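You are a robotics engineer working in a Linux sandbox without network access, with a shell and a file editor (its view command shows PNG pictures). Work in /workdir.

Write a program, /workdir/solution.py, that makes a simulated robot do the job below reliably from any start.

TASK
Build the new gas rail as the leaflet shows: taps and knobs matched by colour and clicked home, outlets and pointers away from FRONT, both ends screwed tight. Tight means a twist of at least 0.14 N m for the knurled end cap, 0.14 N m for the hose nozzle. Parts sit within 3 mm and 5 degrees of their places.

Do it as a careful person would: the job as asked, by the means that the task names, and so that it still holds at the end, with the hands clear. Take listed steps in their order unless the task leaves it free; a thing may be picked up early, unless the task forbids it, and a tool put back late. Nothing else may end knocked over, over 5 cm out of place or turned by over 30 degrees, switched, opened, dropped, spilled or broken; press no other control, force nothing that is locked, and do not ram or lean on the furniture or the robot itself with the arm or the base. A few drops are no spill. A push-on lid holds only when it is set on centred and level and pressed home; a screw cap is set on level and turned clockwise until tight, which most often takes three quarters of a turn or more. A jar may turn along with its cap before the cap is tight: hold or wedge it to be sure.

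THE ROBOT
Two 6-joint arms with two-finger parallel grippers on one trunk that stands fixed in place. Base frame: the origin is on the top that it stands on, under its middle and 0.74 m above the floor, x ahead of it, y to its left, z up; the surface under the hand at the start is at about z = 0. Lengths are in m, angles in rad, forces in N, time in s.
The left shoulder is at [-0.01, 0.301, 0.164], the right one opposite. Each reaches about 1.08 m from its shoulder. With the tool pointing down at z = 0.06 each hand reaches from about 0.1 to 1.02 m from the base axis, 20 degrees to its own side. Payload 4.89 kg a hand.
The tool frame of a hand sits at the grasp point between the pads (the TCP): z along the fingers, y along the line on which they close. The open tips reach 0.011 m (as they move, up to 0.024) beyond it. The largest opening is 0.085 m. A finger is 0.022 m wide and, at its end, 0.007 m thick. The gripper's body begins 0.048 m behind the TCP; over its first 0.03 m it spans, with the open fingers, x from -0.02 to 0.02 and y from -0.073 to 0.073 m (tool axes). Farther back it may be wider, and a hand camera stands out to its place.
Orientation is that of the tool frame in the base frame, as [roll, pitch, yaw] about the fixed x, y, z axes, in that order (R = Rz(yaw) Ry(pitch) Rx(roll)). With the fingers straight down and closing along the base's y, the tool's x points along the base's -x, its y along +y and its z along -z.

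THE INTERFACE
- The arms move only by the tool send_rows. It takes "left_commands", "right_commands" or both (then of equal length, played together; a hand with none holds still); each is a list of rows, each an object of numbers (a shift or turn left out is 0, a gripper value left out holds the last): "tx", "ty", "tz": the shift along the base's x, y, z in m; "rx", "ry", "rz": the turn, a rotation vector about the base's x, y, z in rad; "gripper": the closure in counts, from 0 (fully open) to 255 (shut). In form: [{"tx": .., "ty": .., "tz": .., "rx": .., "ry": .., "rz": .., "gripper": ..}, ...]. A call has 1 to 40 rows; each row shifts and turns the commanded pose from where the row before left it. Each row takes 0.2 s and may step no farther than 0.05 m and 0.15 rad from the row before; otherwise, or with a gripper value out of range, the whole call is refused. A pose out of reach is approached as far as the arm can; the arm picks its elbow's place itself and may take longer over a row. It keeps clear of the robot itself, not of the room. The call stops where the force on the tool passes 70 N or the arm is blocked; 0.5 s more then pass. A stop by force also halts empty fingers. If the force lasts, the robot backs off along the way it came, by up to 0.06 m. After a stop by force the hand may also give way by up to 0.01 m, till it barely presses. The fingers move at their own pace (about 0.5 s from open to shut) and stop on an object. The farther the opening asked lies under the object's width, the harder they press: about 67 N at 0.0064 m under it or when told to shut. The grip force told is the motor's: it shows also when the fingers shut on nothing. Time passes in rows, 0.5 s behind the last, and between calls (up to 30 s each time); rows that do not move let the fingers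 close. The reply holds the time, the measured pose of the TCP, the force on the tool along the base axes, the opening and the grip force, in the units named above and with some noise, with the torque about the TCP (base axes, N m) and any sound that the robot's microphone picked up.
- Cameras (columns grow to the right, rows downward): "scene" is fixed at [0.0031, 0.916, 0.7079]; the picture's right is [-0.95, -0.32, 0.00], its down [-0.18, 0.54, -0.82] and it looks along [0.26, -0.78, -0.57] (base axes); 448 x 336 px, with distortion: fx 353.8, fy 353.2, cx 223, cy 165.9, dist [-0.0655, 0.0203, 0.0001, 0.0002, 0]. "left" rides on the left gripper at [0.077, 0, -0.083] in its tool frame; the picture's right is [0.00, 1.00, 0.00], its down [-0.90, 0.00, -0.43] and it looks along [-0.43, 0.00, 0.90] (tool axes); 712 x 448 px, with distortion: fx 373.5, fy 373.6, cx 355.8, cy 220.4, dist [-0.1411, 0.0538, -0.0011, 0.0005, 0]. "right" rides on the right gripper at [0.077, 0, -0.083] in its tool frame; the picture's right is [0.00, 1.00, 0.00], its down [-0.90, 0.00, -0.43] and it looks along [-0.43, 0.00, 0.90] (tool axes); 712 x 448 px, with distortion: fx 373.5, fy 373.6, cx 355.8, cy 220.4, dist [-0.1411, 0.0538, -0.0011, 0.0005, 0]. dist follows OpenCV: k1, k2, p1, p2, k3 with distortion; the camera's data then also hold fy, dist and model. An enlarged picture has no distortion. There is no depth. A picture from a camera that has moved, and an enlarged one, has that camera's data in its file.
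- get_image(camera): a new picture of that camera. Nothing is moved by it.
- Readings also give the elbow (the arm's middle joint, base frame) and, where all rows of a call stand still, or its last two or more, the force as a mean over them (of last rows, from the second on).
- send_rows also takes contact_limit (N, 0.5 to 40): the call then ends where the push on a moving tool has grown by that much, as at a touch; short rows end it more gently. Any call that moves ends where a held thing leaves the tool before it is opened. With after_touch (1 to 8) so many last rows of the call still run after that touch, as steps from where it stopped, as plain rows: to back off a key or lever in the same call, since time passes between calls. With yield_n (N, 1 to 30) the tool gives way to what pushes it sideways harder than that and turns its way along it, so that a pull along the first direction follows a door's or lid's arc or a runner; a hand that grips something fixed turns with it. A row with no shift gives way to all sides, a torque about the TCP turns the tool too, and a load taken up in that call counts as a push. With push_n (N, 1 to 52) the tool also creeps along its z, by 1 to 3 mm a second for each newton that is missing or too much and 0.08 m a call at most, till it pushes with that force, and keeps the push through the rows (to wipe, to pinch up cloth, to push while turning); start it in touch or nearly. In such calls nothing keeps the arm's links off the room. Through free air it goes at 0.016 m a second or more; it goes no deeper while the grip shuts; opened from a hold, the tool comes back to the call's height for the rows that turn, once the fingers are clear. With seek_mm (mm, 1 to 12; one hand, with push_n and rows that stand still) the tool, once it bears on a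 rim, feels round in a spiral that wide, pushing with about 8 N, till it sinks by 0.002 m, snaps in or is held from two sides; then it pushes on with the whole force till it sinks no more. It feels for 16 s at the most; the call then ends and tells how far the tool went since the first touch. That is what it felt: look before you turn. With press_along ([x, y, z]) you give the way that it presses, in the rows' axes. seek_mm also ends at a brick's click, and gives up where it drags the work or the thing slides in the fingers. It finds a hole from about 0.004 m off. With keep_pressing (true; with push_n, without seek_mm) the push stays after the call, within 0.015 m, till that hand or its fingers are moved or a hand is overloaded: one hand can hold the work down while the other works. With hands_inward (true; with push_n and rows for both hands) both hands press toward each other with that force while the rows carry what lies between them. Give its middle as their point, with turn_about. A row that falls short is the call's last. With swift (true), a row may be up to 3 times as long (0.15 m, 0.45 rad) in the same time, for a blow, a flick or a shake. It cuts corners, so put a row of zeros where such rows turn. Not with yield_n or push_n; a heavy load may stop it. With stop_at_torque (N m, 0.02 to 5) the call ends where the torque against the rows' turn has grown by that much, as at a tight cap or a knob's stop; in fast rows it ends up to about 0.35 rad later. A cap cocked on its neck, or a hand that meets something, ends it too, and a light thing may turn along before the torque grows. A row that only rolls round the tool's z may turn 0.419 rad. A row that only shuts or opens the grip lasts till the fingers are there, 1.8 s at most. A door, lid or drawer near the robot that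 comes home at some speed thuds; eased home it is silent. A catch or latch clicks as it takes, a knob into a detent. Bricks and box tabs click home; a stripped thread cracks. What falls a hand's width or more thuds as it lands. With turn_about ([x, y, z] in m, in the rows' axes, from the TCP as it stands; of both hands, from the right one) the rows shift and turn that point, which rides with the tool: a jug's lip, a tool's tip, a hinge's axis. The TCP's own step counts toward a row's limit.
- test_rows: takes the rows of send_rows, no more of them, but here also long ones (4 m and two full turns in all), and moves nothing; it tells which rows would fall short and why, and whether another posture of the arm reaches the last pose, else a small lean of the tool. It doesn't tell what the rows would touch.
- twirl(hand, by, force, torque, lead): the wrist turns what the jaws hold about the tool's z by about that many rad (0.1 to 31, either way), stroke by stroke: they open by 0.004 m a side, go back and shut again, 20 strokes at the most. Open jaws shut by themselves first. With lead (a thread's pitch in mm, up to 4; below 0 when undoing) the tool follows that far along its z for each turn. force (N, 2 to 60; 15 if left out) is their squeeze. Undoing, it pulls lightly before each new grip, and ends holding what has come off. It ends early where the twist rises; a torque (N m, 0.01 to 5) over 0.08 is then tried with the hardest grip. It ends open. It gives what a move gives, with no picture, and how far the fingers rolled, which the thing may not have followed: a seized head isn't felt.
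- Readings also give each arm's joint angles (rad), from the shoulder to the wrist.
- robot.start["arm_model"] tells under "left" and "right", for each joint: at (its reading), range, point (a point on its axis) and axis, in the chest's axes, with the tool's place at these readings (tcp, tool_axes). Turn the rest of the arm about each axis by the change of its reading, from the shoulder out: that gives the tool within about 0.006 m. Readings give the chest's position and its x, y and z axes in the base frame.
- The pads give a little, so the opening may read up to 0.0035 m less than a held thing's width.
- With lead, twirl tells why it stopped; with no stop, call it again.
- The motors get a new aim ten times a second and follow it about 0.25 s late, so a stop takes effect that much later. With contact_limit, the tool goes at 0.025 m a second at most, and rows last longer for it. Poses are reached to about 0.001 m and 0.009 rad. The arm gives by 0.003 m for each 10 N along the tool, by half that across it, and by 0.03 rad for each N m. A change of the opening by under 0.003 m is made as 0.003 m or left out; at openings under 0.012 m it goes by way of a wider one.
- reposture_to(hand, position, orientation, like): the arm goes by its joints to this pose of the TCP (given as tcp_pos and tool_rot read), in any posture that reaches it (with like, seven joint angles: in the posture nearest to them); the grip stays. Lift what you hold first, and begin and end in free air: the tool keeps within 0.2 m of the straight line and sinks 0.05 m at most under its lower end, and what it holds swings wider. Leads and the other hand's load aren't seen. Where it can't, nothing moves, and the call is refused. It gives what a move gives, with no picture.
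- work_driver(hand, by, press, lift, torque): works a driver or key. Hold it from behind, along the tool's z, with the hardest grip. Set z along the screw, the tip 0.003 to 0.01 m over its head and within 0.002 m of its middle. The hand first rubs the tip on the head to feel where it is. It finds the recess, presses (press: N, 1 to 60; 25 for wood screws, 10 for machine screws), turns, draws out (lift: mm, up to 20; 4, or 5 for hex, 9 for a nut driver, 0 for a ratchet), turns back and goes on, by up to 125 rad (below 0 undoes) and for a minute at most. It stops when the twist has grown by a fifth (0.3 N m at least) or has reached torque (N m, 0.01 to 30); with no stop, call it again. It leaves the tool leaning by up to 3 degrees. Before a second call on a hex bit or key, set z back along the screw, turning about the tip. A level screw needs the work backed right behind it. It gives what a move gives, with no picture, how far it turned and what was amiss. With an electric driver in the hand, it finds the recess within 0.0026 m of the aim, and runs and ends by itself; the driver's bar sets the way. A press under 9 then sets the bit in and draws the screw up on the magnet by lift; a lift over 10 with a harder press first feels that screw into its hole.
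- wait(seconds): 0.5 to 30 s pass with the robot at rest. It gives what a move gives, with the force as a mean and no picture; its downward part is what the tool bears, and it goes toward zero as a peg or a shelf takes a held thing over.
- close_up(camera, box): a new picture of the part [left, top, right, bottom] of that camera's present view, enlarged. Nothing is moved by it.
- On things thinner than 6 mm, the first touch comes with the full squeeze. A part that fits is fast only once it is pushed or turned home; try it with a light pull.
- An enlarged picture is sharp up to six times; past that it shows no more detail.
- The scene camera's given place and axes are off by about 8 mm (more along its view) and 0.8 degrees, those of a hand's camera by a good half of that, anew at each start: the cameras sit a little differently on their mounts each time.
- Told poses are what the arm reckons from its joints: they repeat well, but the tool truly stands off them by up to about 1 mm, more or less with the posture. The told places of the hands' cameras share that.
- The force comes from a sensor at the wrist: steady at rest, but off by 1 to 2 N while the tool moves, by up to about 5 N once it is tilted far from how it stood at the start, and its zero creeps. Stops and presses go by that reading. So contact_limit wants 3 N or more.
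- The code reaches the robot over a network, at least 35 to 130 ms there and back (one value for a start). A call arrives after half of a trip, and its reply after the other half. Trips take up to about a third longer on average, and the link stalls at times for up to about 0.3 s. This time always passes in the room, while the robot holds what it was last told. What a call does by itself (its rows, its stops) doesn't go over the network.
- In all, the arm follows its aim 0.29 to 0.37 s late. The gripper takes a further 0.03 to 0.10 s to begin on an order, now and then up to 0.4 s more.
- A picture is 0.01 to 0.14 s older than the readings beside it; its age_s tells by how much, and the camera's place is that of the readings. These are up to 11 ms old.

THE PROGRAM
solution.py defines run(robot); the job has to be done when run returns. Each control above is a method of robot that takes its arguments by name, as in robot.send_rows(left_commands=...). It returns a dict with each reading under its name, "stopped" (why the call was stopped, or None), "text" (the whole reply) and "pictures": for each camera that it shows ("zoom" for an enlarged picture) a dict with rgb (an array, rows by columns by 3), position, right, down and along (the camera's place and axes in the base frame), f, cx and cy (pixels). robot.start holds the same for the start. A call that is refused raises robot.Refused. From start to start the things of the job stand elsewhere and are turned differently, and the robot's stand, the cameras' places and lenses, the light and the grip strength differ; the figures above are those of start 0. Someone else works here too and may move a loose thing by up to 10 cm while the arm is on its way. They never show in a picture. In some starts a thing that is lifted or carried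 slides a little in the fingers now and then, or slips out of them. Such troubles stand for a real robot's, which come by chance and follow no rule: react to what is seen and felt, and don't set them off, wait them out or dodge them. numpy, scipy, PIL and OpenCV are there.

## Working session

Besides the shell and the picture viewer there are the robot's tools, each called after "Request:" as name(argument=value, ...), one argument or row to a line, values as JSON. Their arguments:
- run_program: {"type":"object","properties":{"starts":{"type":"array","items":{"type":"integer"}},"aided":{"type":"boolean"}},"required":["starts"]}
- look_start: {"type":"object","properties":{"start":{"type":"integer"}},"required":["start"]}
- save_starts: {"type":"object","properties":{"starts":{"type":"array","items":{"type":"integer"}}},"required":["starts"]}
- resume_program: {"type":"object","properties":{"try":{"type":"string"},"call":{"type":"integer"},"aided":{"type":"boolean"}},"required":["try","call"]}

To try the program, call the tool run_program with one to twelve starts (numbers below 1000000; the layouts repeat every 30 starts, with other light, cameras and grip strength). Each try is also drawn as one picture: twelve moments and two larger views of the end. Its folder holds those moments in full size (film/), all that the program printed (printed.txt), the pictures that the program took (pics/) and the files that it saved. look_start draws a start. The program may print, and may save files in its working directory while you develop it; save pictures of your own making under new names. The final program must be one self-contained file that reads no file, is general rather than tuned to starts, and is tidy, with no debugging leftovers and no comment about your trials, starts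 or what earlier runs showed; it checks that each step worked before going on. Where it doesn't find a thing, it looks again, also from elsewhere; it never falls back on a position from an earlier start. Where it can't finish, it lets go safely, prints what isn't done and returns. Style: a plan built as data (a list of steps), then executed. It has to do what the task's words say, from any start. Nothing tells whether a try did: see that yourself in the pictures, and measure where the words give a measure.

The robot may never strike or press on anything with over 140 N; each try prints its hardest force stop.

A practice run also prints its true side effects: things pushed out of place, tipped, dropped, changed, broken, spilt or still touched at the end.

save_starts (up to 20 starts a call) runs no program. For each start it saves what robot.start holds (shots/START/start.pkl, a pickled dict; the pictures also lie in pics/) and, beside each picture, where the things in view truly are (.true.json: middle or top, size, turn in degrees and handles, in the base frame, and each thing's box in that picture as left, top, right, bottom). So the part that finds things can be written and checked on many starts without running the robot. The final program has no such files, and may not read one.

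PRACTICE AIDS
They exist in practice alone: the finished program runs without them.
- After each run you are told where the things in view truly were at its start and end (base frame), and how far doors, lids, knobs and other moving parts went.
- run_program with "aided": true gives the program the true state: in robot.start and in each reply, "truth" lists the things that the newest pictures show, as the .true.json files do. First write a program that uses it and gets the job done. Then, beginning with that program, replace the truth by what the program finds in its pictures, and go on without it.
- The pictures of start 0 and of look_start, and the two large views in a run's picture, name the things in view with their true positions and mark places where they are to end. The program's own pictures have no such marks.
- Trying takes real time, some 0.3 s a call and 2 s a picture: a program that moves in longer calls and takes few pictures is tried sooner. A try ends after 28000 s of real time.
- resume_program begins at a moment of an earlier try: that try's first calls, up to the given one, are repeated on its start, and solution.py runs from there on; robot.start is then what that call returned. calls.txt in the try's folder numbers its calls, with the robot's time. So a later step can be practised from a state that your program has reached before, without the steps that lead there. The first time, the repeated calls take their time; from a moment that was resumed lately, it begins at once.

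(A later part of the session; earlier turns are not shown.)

```bash
cd /workdir; cat src/p0_head.py src/p1_geometry.py src/p4_arms.py
```

```text
"""Builds the gas rail: nozzle and end cap screwed on, then taps, ignition switches and knobs."""
from dataclasses import dataclass
from functools import cached_property, partial
from itertools import product, tee
from operator import attrgetter, itemgetter

import cv2
import numpy as np
from numpy.linalg import inv, norm
from scipy.ndimage import binary_fill_holes
from scipy.optimize import least_squares
from scipy.spatial import ConvexHull
from scipy.spatial.transform import Rotation

# ---------------------------------------------------------------- geometry

MM = 1e-3
DEG = np.pi / 180
X, Y, Z = np.eye(3)


def turn(vector):
    return Rotation.from_rotvec(vector).as_matrix()


def turn_between(before, after):
    """Rotation vector, in base axes, that takes one frame's axes to the other's."""
    return Rotation.from_matrix(after[:3, :3] @ before[:3, :3].T).as_rotvec()


def frame(position=(0, 0, 0), rotation=np.eye(3)):
    result = np.zeros(np.broadcast_shapes(np.shape(position)[:-1], rotation.shape[:-2]) + (4, 4))
    result[..., :3, :3], result[..., :3, 3], result[..., 3, 3] = rotation, position, 1
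    return result


def spins(count):
    """Frames turned about z in equal steps, once round."""
    return frame(rotation=turn(np.outer(np.arange(count) * 2 * np.pi / count, Z)))


def shifted(pose, shift):
    return frame(shift) @ pose


def apply(pose, points):
    """The points as placed by a pose, or by each of a stack of poses."""
    return points @ np.swapaxes(pose[..., :3, :3], -1, -2) + (pose[:3, 3] if pose.ndim == 2 else pose[:, None, :3, 3])


def unit(vectors):
    return vectors / (norm(vectors, axis=-1, keepdims=True) + 1e-12)


def angle(a, b):
    return np.arccos(np.clip(unit(a) @ unit(b), -1, 1))


def align(a, b):
    """The smallest rotation that takes direction a to direction b."""
    axis = np.cross(a, b)
    return turn(unit(axis if norm(axis) > 1e-9 else np.cross(a, [.3, .5, .8])) * angle(a, b))


def ramp(value, zero, one):
    return np.clip((value - zero) / (one - zero), 0, 1)


# ---------------------------------------------------------------- shapes (measures in mm)

def ring(radius, z, y=0, count=36):
    a = np.linspace(0, 2 * np.pi, count + 1)
    return np.c_[radius * np.cos(a), y + radius * np.sin(a), np.full(count + 1, z)] * MM


def lathe(*profile, y=0):
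    return np.vstack([ring(radius, z, y)[:-1] for radius, z in profile])


def block(low, high, rounding=0):
    corners = np.array(list(product(*zip(np.add(low, rounding), np.subtract(high, rounding)))))
    outward = np.array(list(product((-1, 1), repeat=3)))
    fan = unit(np.array(list(product((0, 1), repeat=3)))[1:]) * rounding
    return (corners[:, None] + outward[:, None] * fan).reshape(-1, 3) * MM


def rectangle(x0, x1, y0, y1, z):
    return np.array([[x0, y0, z], [x1, y0, z], [x1, y1, z], [x0, y1, z], [x0, y0, z]]) * MM


def resample(line, pitch):
    """Evenly spaced points of a polyline, and its direction at each."""
    run = np.r_[0, np.cumsum(norm(np.diff(line, axis=0), axis=1))]
    at = np.arange(pitch / 2, run[-1], pitch)
    i = np.searchsorted(run, at) - 1
    direction = unit(line[i + 1] - line[i])
    return line[i] + direction * (at - run[i])[:, None], direction


def dots(*lines):
    return np.vstack([resample(line, 3 * MM)[0] for line in lines])


class Shape:
    """A rigid thing in its own frame: convex solids, lines on them and spots of known colour."""

    def __init__(self, solids, lines=(), spots=(), pitch=1.0):
        self.solids, self.lines, self.pitch = solids, lines, pitch * MM
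        self.creases = [resample(line, self.pitch) for line in lines]
        self.faces = [np.unique(np.float32(ConvexHull(s).equations.round(6)), axis=0) for s in solids]
        self.points = np.vstack(solids or lines)
        bulk = solids[0] if solids else self.points
        self.middle = (bulk.min(0) + bulk.max(0)) / 2
        self.surface = spots[0][0] if spots else None    # what most of it looks like
        self.spots = [(name, points, np.array([self.outward(p) for p in points])) for name, points in spots]

    def outward(self, point):
        nearest = [faces[(faces @ np.r_[point, 1]).argmax()] for faces in self.faces]
        return min(nearest, key=lambda face: face @ np.r_[point, 1])[:3]

    def hides(self, points, eye):
        hidden, starts, rays = np.zeros(len(points), bool), np.float32(points.T), np.float32((eye - points).T)
        for faces in self.faces:
            climb = faces[:, :3] @ rays + 1e-12
            cross = -(faces[:, :3] @ starts + faces[:, 3:] + 0.2 * MM) / climb
            hidden |= (cross * (climb < 0)).max(0) < np.where(climb > 0, cross, 1).min(0)
        return hidden

    def outline(self, eye):
        """The edge points that are seen from the eye, and the edges' directions."""
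        pieces = list(self.creases)
        for solid in self.solids:
            seen = (solid - eye) @ align(Z, solid.mean(0) - eye)
            hull = cv2.convexHull(np.float32(seen[:, :2] / seen[:, 2:] * 1e3), returnPoints=False).ravel()
            pieces.append(resample(solid[np.r_[hull, hull[0]]], self.pitch))
        points, directions = map(np.vstack, zip(*pieces))
        keep = ~self.hides(points, eye)
        return points[keep], directions[keep]

    def surfaces(self, eye, up):
        """For each kind of surface, the spots of it that are seen from the eye."""
        for name, points, outward in self.spots:
            seen = outward @ unit(eye) > (0.6 if name == 'ribbed' else 0.25)
            if name == 'steel':    # it is a mirror, and looks like steel only where it faces the ceiling
                seen &= outward @ up > 0.8
            yield name, points[seen][~self.hides(points[seen], eye)]


def assembly(things):
    """The outline of several things as one shape; each is given as a shape and its pose."""
    return Shape([apply(pose, solid) for shape, pose in things for solid in shape.solids],
                 [apply(pose, line) for shape, pose in things for line in shape.lines], pitch=1.5)


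# ---------------------------------------------------------------- arms

OPEN = 0.0852
RELEASE_GAP = 0.012
GIVE = np.array([0.15, 0.15, 0.3]) * MM    # how far the arm gives for each newton
STILL = np.zeros((1, 6))


class Setback(Exception):
    """Something did not go as planned; the step may be tried again."""


def step_between(before, after):
    return np.r_[after[:3, 3] - before[:3, 3], turn_between(before, after)]


def divided(step, longest=0.045, widest=0.14):
    count = int(max(norm(step[:3]) / longest, norm(step[3:]) / widest)) + 1
    return np.tile(step / count, (count, 1))


class Arm:
    """One arm with its gripper and camera."""

    def __init__(self, robot, side):
        self.robot, self.side, self.reading = robot, side, robot.start
        model = robot.start['arm_model'][side]
        chest = frame(robot.start['chest position'], np.transpose(robot.start['chest axes']))
        axes, pivots, self.zero, self.limits = (np.array(model[key])[norm(model['axis'], axis=1) > 0.5]
                                                for key in ('axis', 'point', 'at', 'range'))
        self.axes, self.pivots = unit(axes @ chest[:3, :3].T), apply(chest, pivots)
        self.tool = chest @ frame(model['tcp'], Rotation.from_matrix(np.transpose(model['tool_axes'])).as_matrix())
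        self.base = self.pivots[0] * [1, 1, 0]
        self.camera = Camera()
        self.eye = inv(self.pose) @ View(robot.start['pictures'][side], self.camera).told
        self.load = None    # the held thing, in the tool's frame
        self.span = 0       # its width between the pads
        self.clicked = False

    def read(self, name):
        return np.array(self.reading[f'{self.side}_{name}'], float)

    @property
    def pose(self):
        return frame(self.read('tcp_pos'), Rotation.from_euler('xyz', self.read('tool_rot')).as_matrix())

    @property
    def opening(self):
        return float(self.read('gripper_width'))

    @property
    def gripping(self):
        return self.read('finger_force') > 5

    @property
    def force(self):
        return self.read('ft_force')

    @property
    def roll(self):
        return self.read('joint angles')[-1]

    def links(self, joints):
        """For a stack of joint angles, how each link has moved from the model's posture."""
        moves = [np.eye(4)]
        for pivot, axis, change in zip(self.pivots, self.axes, (joints - self.zero).T):
            rotation = turn(np.outer(change, axis))
            moves.append(moves[-1] @ frame(pivot - rotation @ pivot, rotation))
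        return np.stack(moves[1:], 1)

    def joint_places(self, links):
        return np.einsum('njab,jb->nja', links[..., :3, :3], self.pivots) + links[..., :3, 3]

    def solve(self, poses):
        """Joint angles for a stack of tool poses, and how far each posture keeps from the joints' ends."""
        def bearing(pose):
            wrist = pose[..., :3, 3] - 0.24 * pose[..., :3, 2] - self.base
            return np.arctan2(wrist[..., 1], wrist[..., 0])

        joints = np.tile(self.zero, (len(poses), 1))
        joints[:, 0] += (bearing(poses) - bearing(self.tool)) * self.axes[0, 2]
        for _ in range(14):
            links = self.links(joints)
            tools = links[:, -1] @ self.tool
            axes = np.einsum('njab,jb->nja', links[..., :3, :3], self.axes)
            error = np.c_[poses[:, :3, 3] - tools[:, :3, 3], 0.3 * (poses[:, :3, 2] - tools[:, :3, 2])]
            slopes = np.dstack([np.cross(axes, tools[:, None, :3, 3] - self.joint_places(links)),
                                0.3 * np.cross(axes, tools[:, None, :3, 2])])[:, :5]
            change = np.linalg.solve(slopes @ slopes.swapaxes(1, 2) + 1e-4 * np.eye(5), slopes @ error[..., None])[..., 0]
            joints[:, :5] += change / np.maximum(1, abs(change).max(1, keepdims=True) / 0.4)
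        now, wanted = tools[:, :3, 0], poses[:, :3, 0]
        roll = joints[:, 5] + np.arctan2((np.cross(now, wanted) * axes[:, 5]).sum(1), (now * wanted).sum(1))
        joints[:, 5] = (roll + np.pi) % (2 * np.pi) - np.pi
        leeway = np.c_[joints - self.limits[:, 0], self.limits[:, 1] - joints, joints[:, 2] - 0.2, np.sin(joints[:, 4]) - 0.1]
        return joints, np.where(norm(error, axis=1) < 2 * MM, leeway.min(1), -1)

    def balls(self, joints, opening, load=None):
        """Centres and radii of balls round the hand, what it holds, the wrist and the forearm."""
        links, hand = self.links(joints), hand_balls(opening)
        if load:
            hand = np.vstack([hand, np.pad(apply(load.pose, load.kind.shape.points[::7]), ((0, 0), (0, 1)))])
        elbow, forearm, wrist = self.joint_places(links).swapaxes(0, 1)[2:5]
        arm = np.stack([wrist, forearm, 0.7 * forearm + 0.3 * elbow], 1)
        return np.hstack([apply(links[:, -1] @ self.tool, hand[:, :3]), arm]), np.r_[hand[:, 3], 0.065, 0.065, 0.055]

    def rows(self, steps):
        return {f'{self.side}_commands': [dict(zip(('tx', 'ty', 'tz', 'rx', 'ry', 'rz'), map(float, step))) for step in steps]}

    def allows(self, poses):
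        """Whether the robot finds the way through these poses clear of itself."""
        steps = [step_between(*pair) for pair in zip([self.pose, *poses], poses)]
        return 'short' not in self.robot.test_rows(**self.rows(steps))['text']

    def send(self, steps, opening=None, **limits):
        """Runs the steps; returns why they were stopped, if they were."""
        for first in range(0, len(steps), 40):
            rows = self.rows(steps[first:first + 40])
            if opening is not None and not self.load:
                rows[f'{self.side}_commands'][0]['gripper'] = round(255 * (1 - float(np.clip(opening / OPEN, 0, 1))))
            self.reading = self.robot.send_rows(**rows, **limits)
            self.clicked |= 'snap' in str(self.reading.get('heard'))
            if self.load and self.opening < self.span - 0.005:
                name, self.load = self.load.kind.name, None
                raise Setback(f'the {name} slipped out of the fingers')
            if self.reading['stopped']:
                return self.reading['stopped']
        return None

    def follow(self, *legs, opening=None):
        """Moves through free air along legs of poses, with a pause after each leg."""
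        steps, here = [], self.pose
        for leg in legs:
            for pose in leg:
                steps.append(divided(step_between(here, pose)))
                here = pose
            steps.append(STILL)
        stop = self.send(np.vstack(steps), opening)
        if stop or norm(step_between(self.pose, here) / np.repeat([0.005, 0.04], 3)) > 1:
            raise Setback(f'the {self.side} hand did not get to its place ({stop})')

    def move(self, pose, opening=None):
        self.follow([pose], opening=opening)

    def home_in(self, pose):
        """Goes to a pose, and makes up for the joints' sticking."""
        for _ in range(3):
            self.move(pose)
            if norm(self.pose[:2, 3] - pose[:2, 3]) < 0.4 * MM:
                return

    def rise(self, by):
        self.move(shifted(self.pose, by * Z))

    def lower(self, by, pace=0.002):
        """Goes down until it touches something; returns how far it went."""
        start = self.pose[2, 3]
        self.send(divided(np.r_[-by * Z, 0, 0, 0], pace), contact_limit=6)
        return start - self.pose[2, 3]

    def give_way(self, idle, push=0):
        """Moves so that the tool bears no side force and presses down with about so many newtons."""
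        self.send([np.r_[(self.force - idle - push * Z) * GIVE, 0, 0, 0]])

    def press(self):
        """Presses straight down, harder and harder, until there is a click or the grip gives; says whether it clicked."""
        idle, start = self.force, self.pose[2, 3]
        for _ in range(20):
            push = self.force[2] - idle[2]
            if self.clicked or push > 60 or self.pose[2, 3] < start - 0.009:
                break
            self.give_way(idle, push + 6)
        for _ in range(2):
            self.give_way(idle)
        return self.clicked

    def grip(self, opening):
        self.send(STILL, opening)

    def let_go(self):
        self.load = None
        self.grip(self.opening + RELEASE_GAP)

    def nearest(self, poses):
        """The one of these tool poses that takes the least turning."""
        return min(poses, key=lambda pose: norm(turn_between(self.pose, pose)))

    def overhead(self, position, heading=0):
        """The tool's pose that makes its camera look straight down from a position."""
        rotation = turn(heading * DEG * Z) @ DOWN @ align(self.eye[:3, 2], Z)
        return frame(position - rotation @ self.eye[:3, 3], rotation)

    def picture(self, point=None, half=0.04):
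        """A view by the hand's camera, enlarged round a point if one is given."""
        if point is None:
            return View(self.robot.get_image(camera=self.side)['pictures'][self.side], self.camera)
        plain, seen = self.robot.start['pictures'][self.side], apply(inv(self.pose @ self.eye @ self.camera.mount), point)
        pixel = cv2.projectPoints(seen[None], np.zeros(3), np.zeros(3), lens_matrix(plain), np.array(plain['dist']))[0].ravel()
        whole = np.array(plain['rgb'].shape[1::-1])
        size = whole * np.clip(2 * half * plain['f'] / seen[2] / whole[1], 1 / 6, 1)
        corner = np.clip(pixel - size / 2, 0, whole - size)
        box = [int(edge) for edge in np.r_[corner, corner + size]]
        return View(self.robot.close_up(camera=self.side, box=box)['pictures']['zoom'], self.camera)
```

```bash
cd /workdir; cat src/p5_grips.py src/p7_plan.py; head -20 runs/021_start51/calls.txt; head -20 runs/021_start51/log.txt; ls runs/021_start51 runs/021_start51/film
```

```text
# ---------------------------------------------------------------- grips

LOOK_FROM = 0.09    # the height above a grip from which the hand looks at it
STEEPEST = 66 * DEG    # the most that the hand leans
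FAN = dome((90, 24), (60, 12), (30, 8), (0, 1))


class Obstacles:
    """Convex solids, each taken to reach down to the table: what clears them can also be lifted straight off."""

    def __init__(self, solids, heading):
        self.fan = np.float32(FAN @ heading.T)
        self.extents = np.float32([(solid @ self.fan.T).max(0) for solid in solids])

    def room(self, centres, radii, margin):
        """For each set of balls: below 0 if it comes within the margin, 1 if it has ample room at its sides."""
        ample = np.float32(0.0003 + 0.008 * norm(FAN[:, :2], axis=1))
        reach = np.float32(centres) @ self.fan.T - np.float32(radii + margin)[:, None]
        result, nearest = np.ones(len(centres)), reach.min(0)
        for extent in self.extents:
            near = ((nearest - extent) / ample).max(1) < 1
            if near.any():
                result = np.minimum(result, ((reach[:, near] - extent) / ample).max(2).min(1))
        return result


@dataclass(eq=False)
class Grip:
    """A way to take a thing."""
    arm: Arm
    tool: np.ndarray
    load: Thing    # the thing in the tool's frame
    width: float
    opening: float
    cost: float
    stopover: np.ndarray = None    # poses at which the thing is to be set down, if it can't go straight to its seat


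def slant(hold):
    """The angle between a held part's axis and the fingers."""
    return np.arccos(np.clip(-hold[..., 2, 2], -1, 1))


def closings(thing, handle):
    """The directions, about level, along which the fingers can close on a handle."""
    axis = thing.pose[:3, 2]
    if handle.closing != 'round':
        directions = [axis if handle.closing == 'ends' else thing.pose[:3, 1]]
    elif abs(axis[2]) > 0.98:
        directions = (thing.pose @ spins(24)[:12])[:, :3, 1]
    else:
        directions = [unit(np.cross(Z, axis))]
    return [side * direction for direction in directions for side in (1, -1) if abs(direction[2]) < 0.6]


def alike(tools, tool):
    """Which of these tool poses put the fingers about where that one does."""
    near = norm(tools[:, :3, 3] - tool[:3, 3], axis=1) < 0.015
    return near & (abs(tools[:, :3, 1] @ tool[:3, 1]) > 0.9) & (tools[:, :3, 2] @ tool[:3, 2] > 0.95)


def holds(thing, handle, failed):
    """Ways to close the fingers on a handle: their costs, the tool's poses and the thing's poses in the tool."""
    poses, directions, tip = [thing.pose], closings(thing, handle), finger_reach(handle.width)
    if not directions:
        return []
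    if thing.kind is SWITCH:
        poses.append(thing.pose @ frame(2 * SWITCH.shape.middle, turn(np.pi * Y)))
    poses, closing, lean, offset, depth = map(np.array, zip(*product(
        poses, directions, range(-60, 61, 10), (-8, -4, 0, 4, 8), np.arange(1, 18, 1.5))))
    down = unit(np.cross(np.cross(Z, closing), closing))
    rotation = turn(closing * (lean * DEG)[:, None]) @ np.dstack([np.cross(closing, down), closing, down])
    tools = frame(apply(poses, handle.patch).mean(1), rotation)
    tools = tools @ frame(np.outer(offset * MM, X) + np.outer(depth * MM - tip, Z))
    held = inv(tools) @ poses
    x, _, z = np.moveaxis(apply(held, handle.patch), -1, 0)
    covered = (ramp(abs(x), 0.0115, 0.009) * ramp(z, tip, tip - MM)).mean(1)
    pad = np.array(list(product((-0.011, 0.011), [0], (tip, tip - 0.03))))
    above = apply(inv(held), pad)[..., 2].min(1) > handle.patch[:, 2].min() - 0.2 * MM
    outermost = handle.closing == 'ends' or handle.width > np.ptp(thing.kind.body[:, 1]) - 0.002
    camera_low = 0.2 * (lean < -15) + 0.8 * (held[:, 0, 2] < -0.25)
    cost = 2.5 * (1 - covered) + (offset / 12) ** 2 + (lean / 70) ** 2 + (slant(held) / (55 * DEG)) ** 2 + camera_low
    cost += sum(2 * alike(tools, tool) for tool in failed)
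    good = (covered > 0.4) & (above | (outermost & (slant(held) > STEEPEST)))
    return [(cost[i] + handle.cost, tools[i], held[i], handle.width) for i in np.flatnonzero(good)]


def strain(arm, tools, opening, obstacles):
    """The cost of each of these tool poses for the arm; infinite where it can't go there from above."""
    (joints, leeway), (_, leeway_above) = arm.solve(tools), arm.solve(shifted(tools, LOOK_FROM * Z))
    leeway = np.minimum(leeway, leeway_above)
    room = obstacles.room(*arm.balls(joints, opening), 2.5 * MM)
    crowding = ramp(norm(tools[:, :2, 3] - arm.base[:2] * [1, -1], axis=1), 0.25, 0.1)    # near the other arm's foot
    cost = 1 - room + 0.5 * ramp(leeway, 0.5, 0.1) + 0.04 * abs(joints[:, 5] - arm.roll) + 2 * crowding
    return np.where((room > 0) & (leeway > 0.1), cost, np.inf)


def handy(goals, load):
    """The tool's poses that bring a load to these goals with the fingers neither too flat nor one under the other."""
    tools = goals @ inv(load.pose)
    return tools[(tools[:, 2, 2] < -np.cos(STEEPEST)) & (abs(tools[:, 2, 1]) < 0.15)]


def grips(arms, thing, obstacles, preferred, failed):
    """Grips that clear the obstacles, roughly best first, one for each arm, handle and direction."""
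    ways = sorted((way for handle in thing.kind.handles for way in holds(thing, handle, failed)), key=itemgetter(0))
    given = set()
    for first in range(0, len(ways), 300):
        batch, found = ways[first:first + 300], []
        for width, arm, (gap, risk) in product({way[3] for way in batch}, arms, ((0.016, 0), (0.008, 0.4))):
            costs, tools, held, _ = map(np.array, zip(*(way for way in batch if way[3] == width)))
            costs += strain(arm, tools, width + gap, obstacles) + risk + 0.5 * (arm is not preferred)
            found += [Grip(arm, tools[i], Thing(thing.kind, held[i]), width, width + gap, costs[i])
                      for i in np.flatnonzero(costs < np.inf)]
        for grip in sorted(found, key=lambda grip: grip.cost):
            direction = grip.arm.side, grip.width, *grip.tool[:3, :3].round(2).flat, *grip.load.pose[:3, 2].round(2)
            if direction not in given:
                given.add(direction)
                yield grip
# ---------------------------------------------------------------- the plan

@dataclass
class Step:
    title: str
    subject: object
    actions: tuple


SCREWED = Job.put_on, Job.screw, Job.inspect
CLICKED = Job.put_on, Job.click, Job.inspect
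PLAN = [
    *(Step(f'look over the bench with the {side} hand', side, (Job.set_up, Job.survey)) for side in ('right', 'left')),
    Step('screw on the hose nozzle', Seat(NOZZLE, STUD_Y['nozzle']), SCREWED),
    Step('screw on the end cap', Seat(CAP, STUD_Y['cap']), SCREWED),
    *(Step(f'click in the {colour} tap', Seat(TAPS[colour], y), CLICKED) for colour, y in SOCKET_Y.items()),
    *(Step(f'set a switch on the {colour} tap', Seat(SWITCH, y), (Job.put_on, Job.inspect)) for colour, y in SOCKET_Y.items()),
    *(Step(f'click on the {colour} knob', Seat(KNOBS[colour], y), CLICKED) for colour, y in SOCKET_Y.items()),
]
ATTEMPTS = 7


def attempt(robot, job, actions, *subject):
    """Does the actions in turn; says whether they all went through."""
    try:
        for action in actions:
            action(job, *subject)
    except (Setback, robot.Refused) as setback:
        print(f'Setback: {setback}')
        return False
    return True


def carry_out(robot, job, step):
    for _ in range(ATTEMPTS):
        if attempt(robot, job, step.actions, step.subject):
            return True
        attempt(robot, job, [Job.recover])
    return False


def run(robot):
    job, left_to_do = Job(robot), list(PLAN)
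    while left_to_do and carry_out(robot, job, left_to_do[0]):
        left_to_do.pop(0)
    attempt(robot, job, [Job.stand_clear])
    print('Not done: ' + '; '.join(step.title for step in left_to_do) if left_to_do else 'The gas rail is built.')
1 0.1 s test_rows
2 4.4 s send_rows
3 4.5 s test_rows
4 10.0 s send_rows
5 10.1 s test_rows
6 13.2 s send_rows
7 13.2 s get_image
8 13.7 s test_rows
9 18.4 s send_rows
10 18.5 s get_image
11 18.6 s test_rows
12 22.1 s send_rows
13 22.1 s get_image
14 22.2 s test_rows
15 25.5 s send_rows
16 25.6 s get_image
17 25.7 s get_image
18 27.0 s test_rows
19 31.5 s send_rows
20 31.6 s get_image
   0.0 #0  == set_up right
   4.4 #2   . l 18 [-88.  327.2 279.8] 0.00 0  -> [299.3 293.  619.5] F [0.5 0.1 0. ] Tz 0.0 w 85.3 0 q -0.03  
  10.0 #4   . r 36 [161.8 803.8  85.6] 0.45 0  -> [ 586.5 -293.4  350.5] F [-0.2  0.9  0.6] Tz -0.01 w 85.3 0 q -0.11  the arm was blocked
  10.0 #4  !! Setback: the right hand did not get to its place (stopped in row 21 (right hand): the arm was blocked; the commanded pose is now the measured one)
  10.0 #4  == recover
  10.0 #4  == set_up right
  13.2 #6   . r 12 [-122.8  322.9   13. ] 0.26 0  -> [463.4  29.5 362.8] F [-0.5  1.7  1.5] Tz 0.05 w 85.3 0 q 0.48  
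  13.2 #7   RAIL 0.70 [328.6 -68.3  -0. ] [-0.1  0.1 -0. ] -0.30  0.1s
  13.2 #7   RAIL 0.21 [328.6 -68.4  -0. ] [-0.1  0.1 -0. ] 179.70 o001 0.1s
  18.4 #9   . r 20 [-134.5  -37.8 -142.8] 1.28   -> [329.7  -7.6 220.7] F [0.  0.4 0. ] Tz 0.0 w 85.3 0 q -0.49  
  22.1 #12   . r 14 [ -1.1 -60.7  -0.7] 1.22   -> [328.1 -69.2 219.6] F [0.1 0.6 0.1] Tz 0.0 w 85.3 0 q 0.62  
  25.5 #15   . r 13 [  0.1 -59.1   0.4] 1.22   -> [ 328.  -127.9  220.4] F [0.6 0.7 0.2] Tz 0.0 w 85.3 0 q 1.71  
  25.5 #17   CAL 4 [322.1 -69.2   0. ] tilt0 z>-138 x>-0 0.10 [ 2.  -1.1 -8.1] [0.4 0.2 0.1] 1.2s
  25.5 #17  == scan [  50. -220.]
  31.5 #19   . r 19 [  70.9 -162.    93. ] 1.29 0  -> [ 399.2 -289.7  313.4] F [-0.9  1.5  1.9] Tz 0.01 w 85.3 0 q -0.01  
  31.5 #21   ID ignition switch 0.80 [ 230.7 -216.7   17.6] tilt0 z>57 x>-0 1 o002 TRUE ignition swi [-1.7 -1.3  0.4] y11.0 t0 0.9s
  31.5 #22   ID ignition switch 0.80 [417.6 -45.8  17.6] tilt0 z>-180 x>-1 1 o003 TRUE ignition swi [-2.6 -0.2  0.4] y-50.0 t0 1.1s
  31.5 #23   ID blue knob 0.76 [ 404.7 -384.7   20. ] tilt0 z>-43 x>-8 4 o004 TRUE small contro [-0.7 -0.3  5. ] y-98.0 t0 0.9s
  31.5 #24   ID ignition switch 0.77 [ 178.2 -318.4   17.6] tilt0 z>17 x>1 1 o005 TRUE ignition swi [-1.2 -1.6  0.4] y96.0 t0 1.1s
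  31.5 #25   ID green knob 0.76 [ 312.8 -389.2   20. ] tilt0 z>-110 x>-35 4 o006 TRUE medium contr [-0.8 -0.8  5. ] y-125.0 t0 0.9s
runs/021_start51:
calls.txt
film
film.png
log.txt
o001_rail.jpg
o001_rail.pkl
o002_id.jpg
o002_id.pkl
o003_id.jpg
o003_id.pkl
o004_id.jpg
o004_id.pkl
o005_id.jpg
o005_id.pkl
o006_id.jpg
o006_id.pkl
o007_id.jpg
o007_id.pkl
o008_id.jpg
o008_id.pkl
o009_id.jpg
o009_id.pkl
o010_id.jpg
o010_id.pkl
o011_id.jpg
o011_id.pkl
o012_id.jpg
o012_id.pkl
o013_id.jpg
o013_id.pkl
o014_id.jpg
o014_id.pkl
o015_id.jpg
o015_id.pkl
o016_id.jpg
o016_id.pkl
o017_id.jpg
o017_id.pkl
o018_id.jpg
o018_id.pkl
o019_id.jpg
o019_id.pkl
o020_rail.jpg
o020_rail.pkl
o021_rail.jpg
o021_rail.pkl
o022_id.jpg
o022_id.pkl
o023_id.jpg
o023_id.pkl
o024_id.jpg
o024_id.pkl
o025_id.jpg
o025_id.pkl
o026_id.jpg
o026_id.pkl
o027_id.jpg
o027_id.pkl
o028_id.jpg
o028_id.pkl
o029_id.jpg
o029_id.pkl
o030_id.jpg
o030_id.pkl
o031_id.jpg
o031_id.pkl
o032_id.jpg
o032_id.pkl
o033_id.jpg
o033_id.pkl
o034_id.jpg
o034_id.pkl
o035_id.jpg
o035_id.pkl
o036_id.jpg
o036_id.pkl
o037_id.jpg
o037_id.pkl
o038_id.jpg
o038_id.pkl
o039_id.jpg
o039_id.pkl
o040_id.jpg
o040_id.pkl
o041_id.jpg
o041_id.pkl
o042_id.jpg
o042_id.pkl
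o043_id.jpg
o043_id.pkl
o044_id.jpg
o044_id.pkl
o045_id.jpg
o045_id.pkl
o046_check_load.jpg
o046_check_load.pkl
o047_id.jpg
o047_id.pkl
o048_check_load.jpg
o048_check_load.pkl
o049_examine.jpg
o049_examine.pkl
o050_examine.jpg
o050_examine.pkl
o051_id.jpg
o051_id.pkl
o052_id.jpg
o052_id.pkl
o053_id.jpg
o053_id.pkl
o054_id.jpg
o054_id.pkl
o055_id.jpg
o055_id.pkl
o056_id.jpg
o056_id.pkl
o057_id.jpg
o057_id.pkl
o058_id.jpg
o058_id.pkl
o059_id.jpg
o059_id.pkl
o060_id.jpg
o060_id.pkl
o061_examine.jpg
o061_examine.pkl
o062_study.jpg
o062_study.pkl
o063_study.jpg
o063_study.pkl
o064_study.jpg
o064_study.pkl
o065_study.jpg
o065_study.pkl
o066_study.jpg
o066_study.pkl
o067_study.jpg
o067_study.pkl
o068_id.jpg
o068_id.pkl
o069_id.jpg
o069_id.pkl
o070_id.jpg
o070_id.pkl
o071_id.jpg
o071_id.pkl
o072_id.jpg
o072_id.pkl
o073_id.jpg
o073_id.pkl
o074_id.jpg
o074_id.pkl
o075_id.jpg
o075_id.pkl
o076_id.jpg
o076_id.pkl
o077_id.jpg
o077_id.pkl
o078_study.jpg
o078_study.pkl
o079_study.jpg
o079_study.pkl
o080_study.jpg
o080_study.pkl
o081_study.jpg
o081_study.pkl
o082_study.jpg
o082_study.pkl
o083_study.jpg
o083_study.pkl
o084_id.jpg
o084_id.pkl
o085_study.jpg
o085_study.pkl
o086_study.jpg
o086_study.pkl
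o087_study.jpg
o087_study.pkl
o088_study.jpg
o088_study.pkl
o089_study.jpg
o089_study.pkl
o090_study.jpg
o090_study.pkl
o091_id.jpg
o091_id.pkl
o092_study.jpg
o092_study.pkl
o093_study.jpg
o093_study.pkl
o094_study.jpg
o094_study.pkl
o095_study.jpg
o095_study.pkl
o096_study.jpg
o096_study.pkl
o097_study.jpg
o097_study.pkl
o098_id.jpg
o098_id.pkl
o099_id.jpg
o099_id.pkl
o100_id.jpg
o100_id.pkl
o101_id.jpg
o101_id.pkl
o102_id.jpg
o102_id.pkl
o103_id.jpg
o103_id.pkl
o104_id.jpg
o104_id.pkl
o105_id.jpg
o105_id.pkl
o106_id.jpg
o106_id.pkl
o107_id.jpg
o107_id.pkl
o108_examine.jpg
o108_examine.pkl
o109_study.jpg
o109_study.pkl
o110_study.jpg
o110_study.pkl
o111_study.jpg
o111_study.pkl
o112_look_again.jpg
o112_look_again.pkl
o113_study.jpg
o113_study.pkl
o114_study.jpg
o114_study.pkl
o115_study.jpg
o115_study.pkl
o116_look_again.jpg
o116_look_again.pkl
o117_study.jpg
o117_study.pkl
o118_study.jpg
o118_study.pkl
o119_study.jpg
o119_study.pkl
o120_look_again.jpg
o120_look_again.pkl
o121_study.jpg
o121_study.pkl
o122_study.jpg
o122_study.pkl
o123_study.jpg
o123_study.pkl
o124_id.jpg
o124_id.pkl
o125_id.jpg
o125_id.pkl
o126_id.jpg
o126_id.pkl
o127_id.jpg
o127_id.pkl
o128_id.jpg
o128_id.pkl
o129_id.jpg
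o129_id.pkl
o130_id.jpg
o130_id.pkl
o131_id.jpg
o131_id.pkl
o132_id.jpg
o132_id.pkl
o133_id.jpg
o133_id.pkl
o134_id.jpg
o134_id.pkl
o135_examine.jpg
o135_examine.pkl
o136_study.jpg
o136_study.pkl
o137_study.jpg
o137_study.pkl
o138_study.jpg
o138_study.pkl
o139_look_again.jpg
o139_look_again.pkl
o140_study.jpg
o140_study.pkl
o141_study.jpg
o141_study.pkl
o142_study.jpg
o142_study.pkl
o143_study.jpg
o143_study.pkl
o144_study.jpg
o144_study.pkl
o145_study.jpg
o145_study.pkl
o146_id.jpg
o146_id.pkl
o147_id.jpg
o147_id.pkl
o148_id.jpg
o148_id.pkl
o149_id.jpg
o149_id.pkl
o150_id.jpg
o150_id.pkl
o151_id.jpg
o151_id.pkl
o152_id.jpg
o152_id.pkl
o153_id.jpg
o153_id.pkl
o154_id.jpg
o154_id.pkl
o155_id.jpg
o155_id.pkl
o156_examine.jpg
o156_examine.pkl
o157_study.jpg
o157_study.pkl
o158_study.jpg
o158_study.pkl
o159_study.jpg
o159_study.pkl
o160_study.jpg
o160_study.pkl
o161_study.jpg
o161_study.pkl
o162_study.jpg
o162_study.pkl
o163_id.jpg
o163_id.pkl
o164_id.jpg
o164_id.pkl
o165_id.jpg
o165_id.pkl
o166_id.jpg
o166_id.pkl
o167_id.jpg
o167_id.pkl
o168_id.jpg
o168_id.pkl
o169_id.jpg
o169_id.pkl
o170_id.jpg
o170_id.pkl
o171_examine.jpg
o171_examine.pkl
o172_study.jpg
o172_study.pkl
o173_study.jpg
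o173_study.pkl
o174_study.jpg
o174_study.pkl
o175_look_again.jpg
o175_look_again.pkl
o176_study.jpg
o176_study.pkl
o177_study.jpg
o177_study.pkl
o178_study.jpg
o178_study.pkl
o179_id.jpg
o179_id.pkl
o180_id.jpg
o180_id.pkl
o181_id.jpg
o181_id.pkl
o182_id.jpg
o182_id.pkl
o183_id.jpg
o183_id.pkl
o184_id.jpg
o184_id.pkl
o185_id.jpg
o185_id.pkl
o186_id.jpg
o186_id.pkl
o187_id.jpg
o187_id.pkl
o188_id.jpg
o188_id.pkl
o189_examine.jpg
o189_examine.pkl
o190_study.jpg
o190_study.pkl
o191_study.jpg
o191_study.pkl
o192_study.jpg
o192_study.pkl
o193_id.jpg
o193_id.pkl
o194_id.jpg
o194_id.pkl
o195_id.jpg
o195_id.pkl
o196_id.jpg
o196_id.pkl
o197_id.jpg
o197_id.pkl
o198_id.jpg
o198_id.pkl
o199_id.jpg
o199_id.pkl
o200_id.jpg
o200_id.pkl
o201_id.jpg
o201_id.pkl
o202_id.jpg
o202_id.pkl
pics
printed.txt
solution.py

runs/021_start51/film:
00_0s.png
01_32s.png
02_63s.png
03_86s.png
04_111s.png
05_142s.png
06_193s.png
07_246s.png
08_332s.png
09_504s.png
10_711s.png
11_892s.png
```

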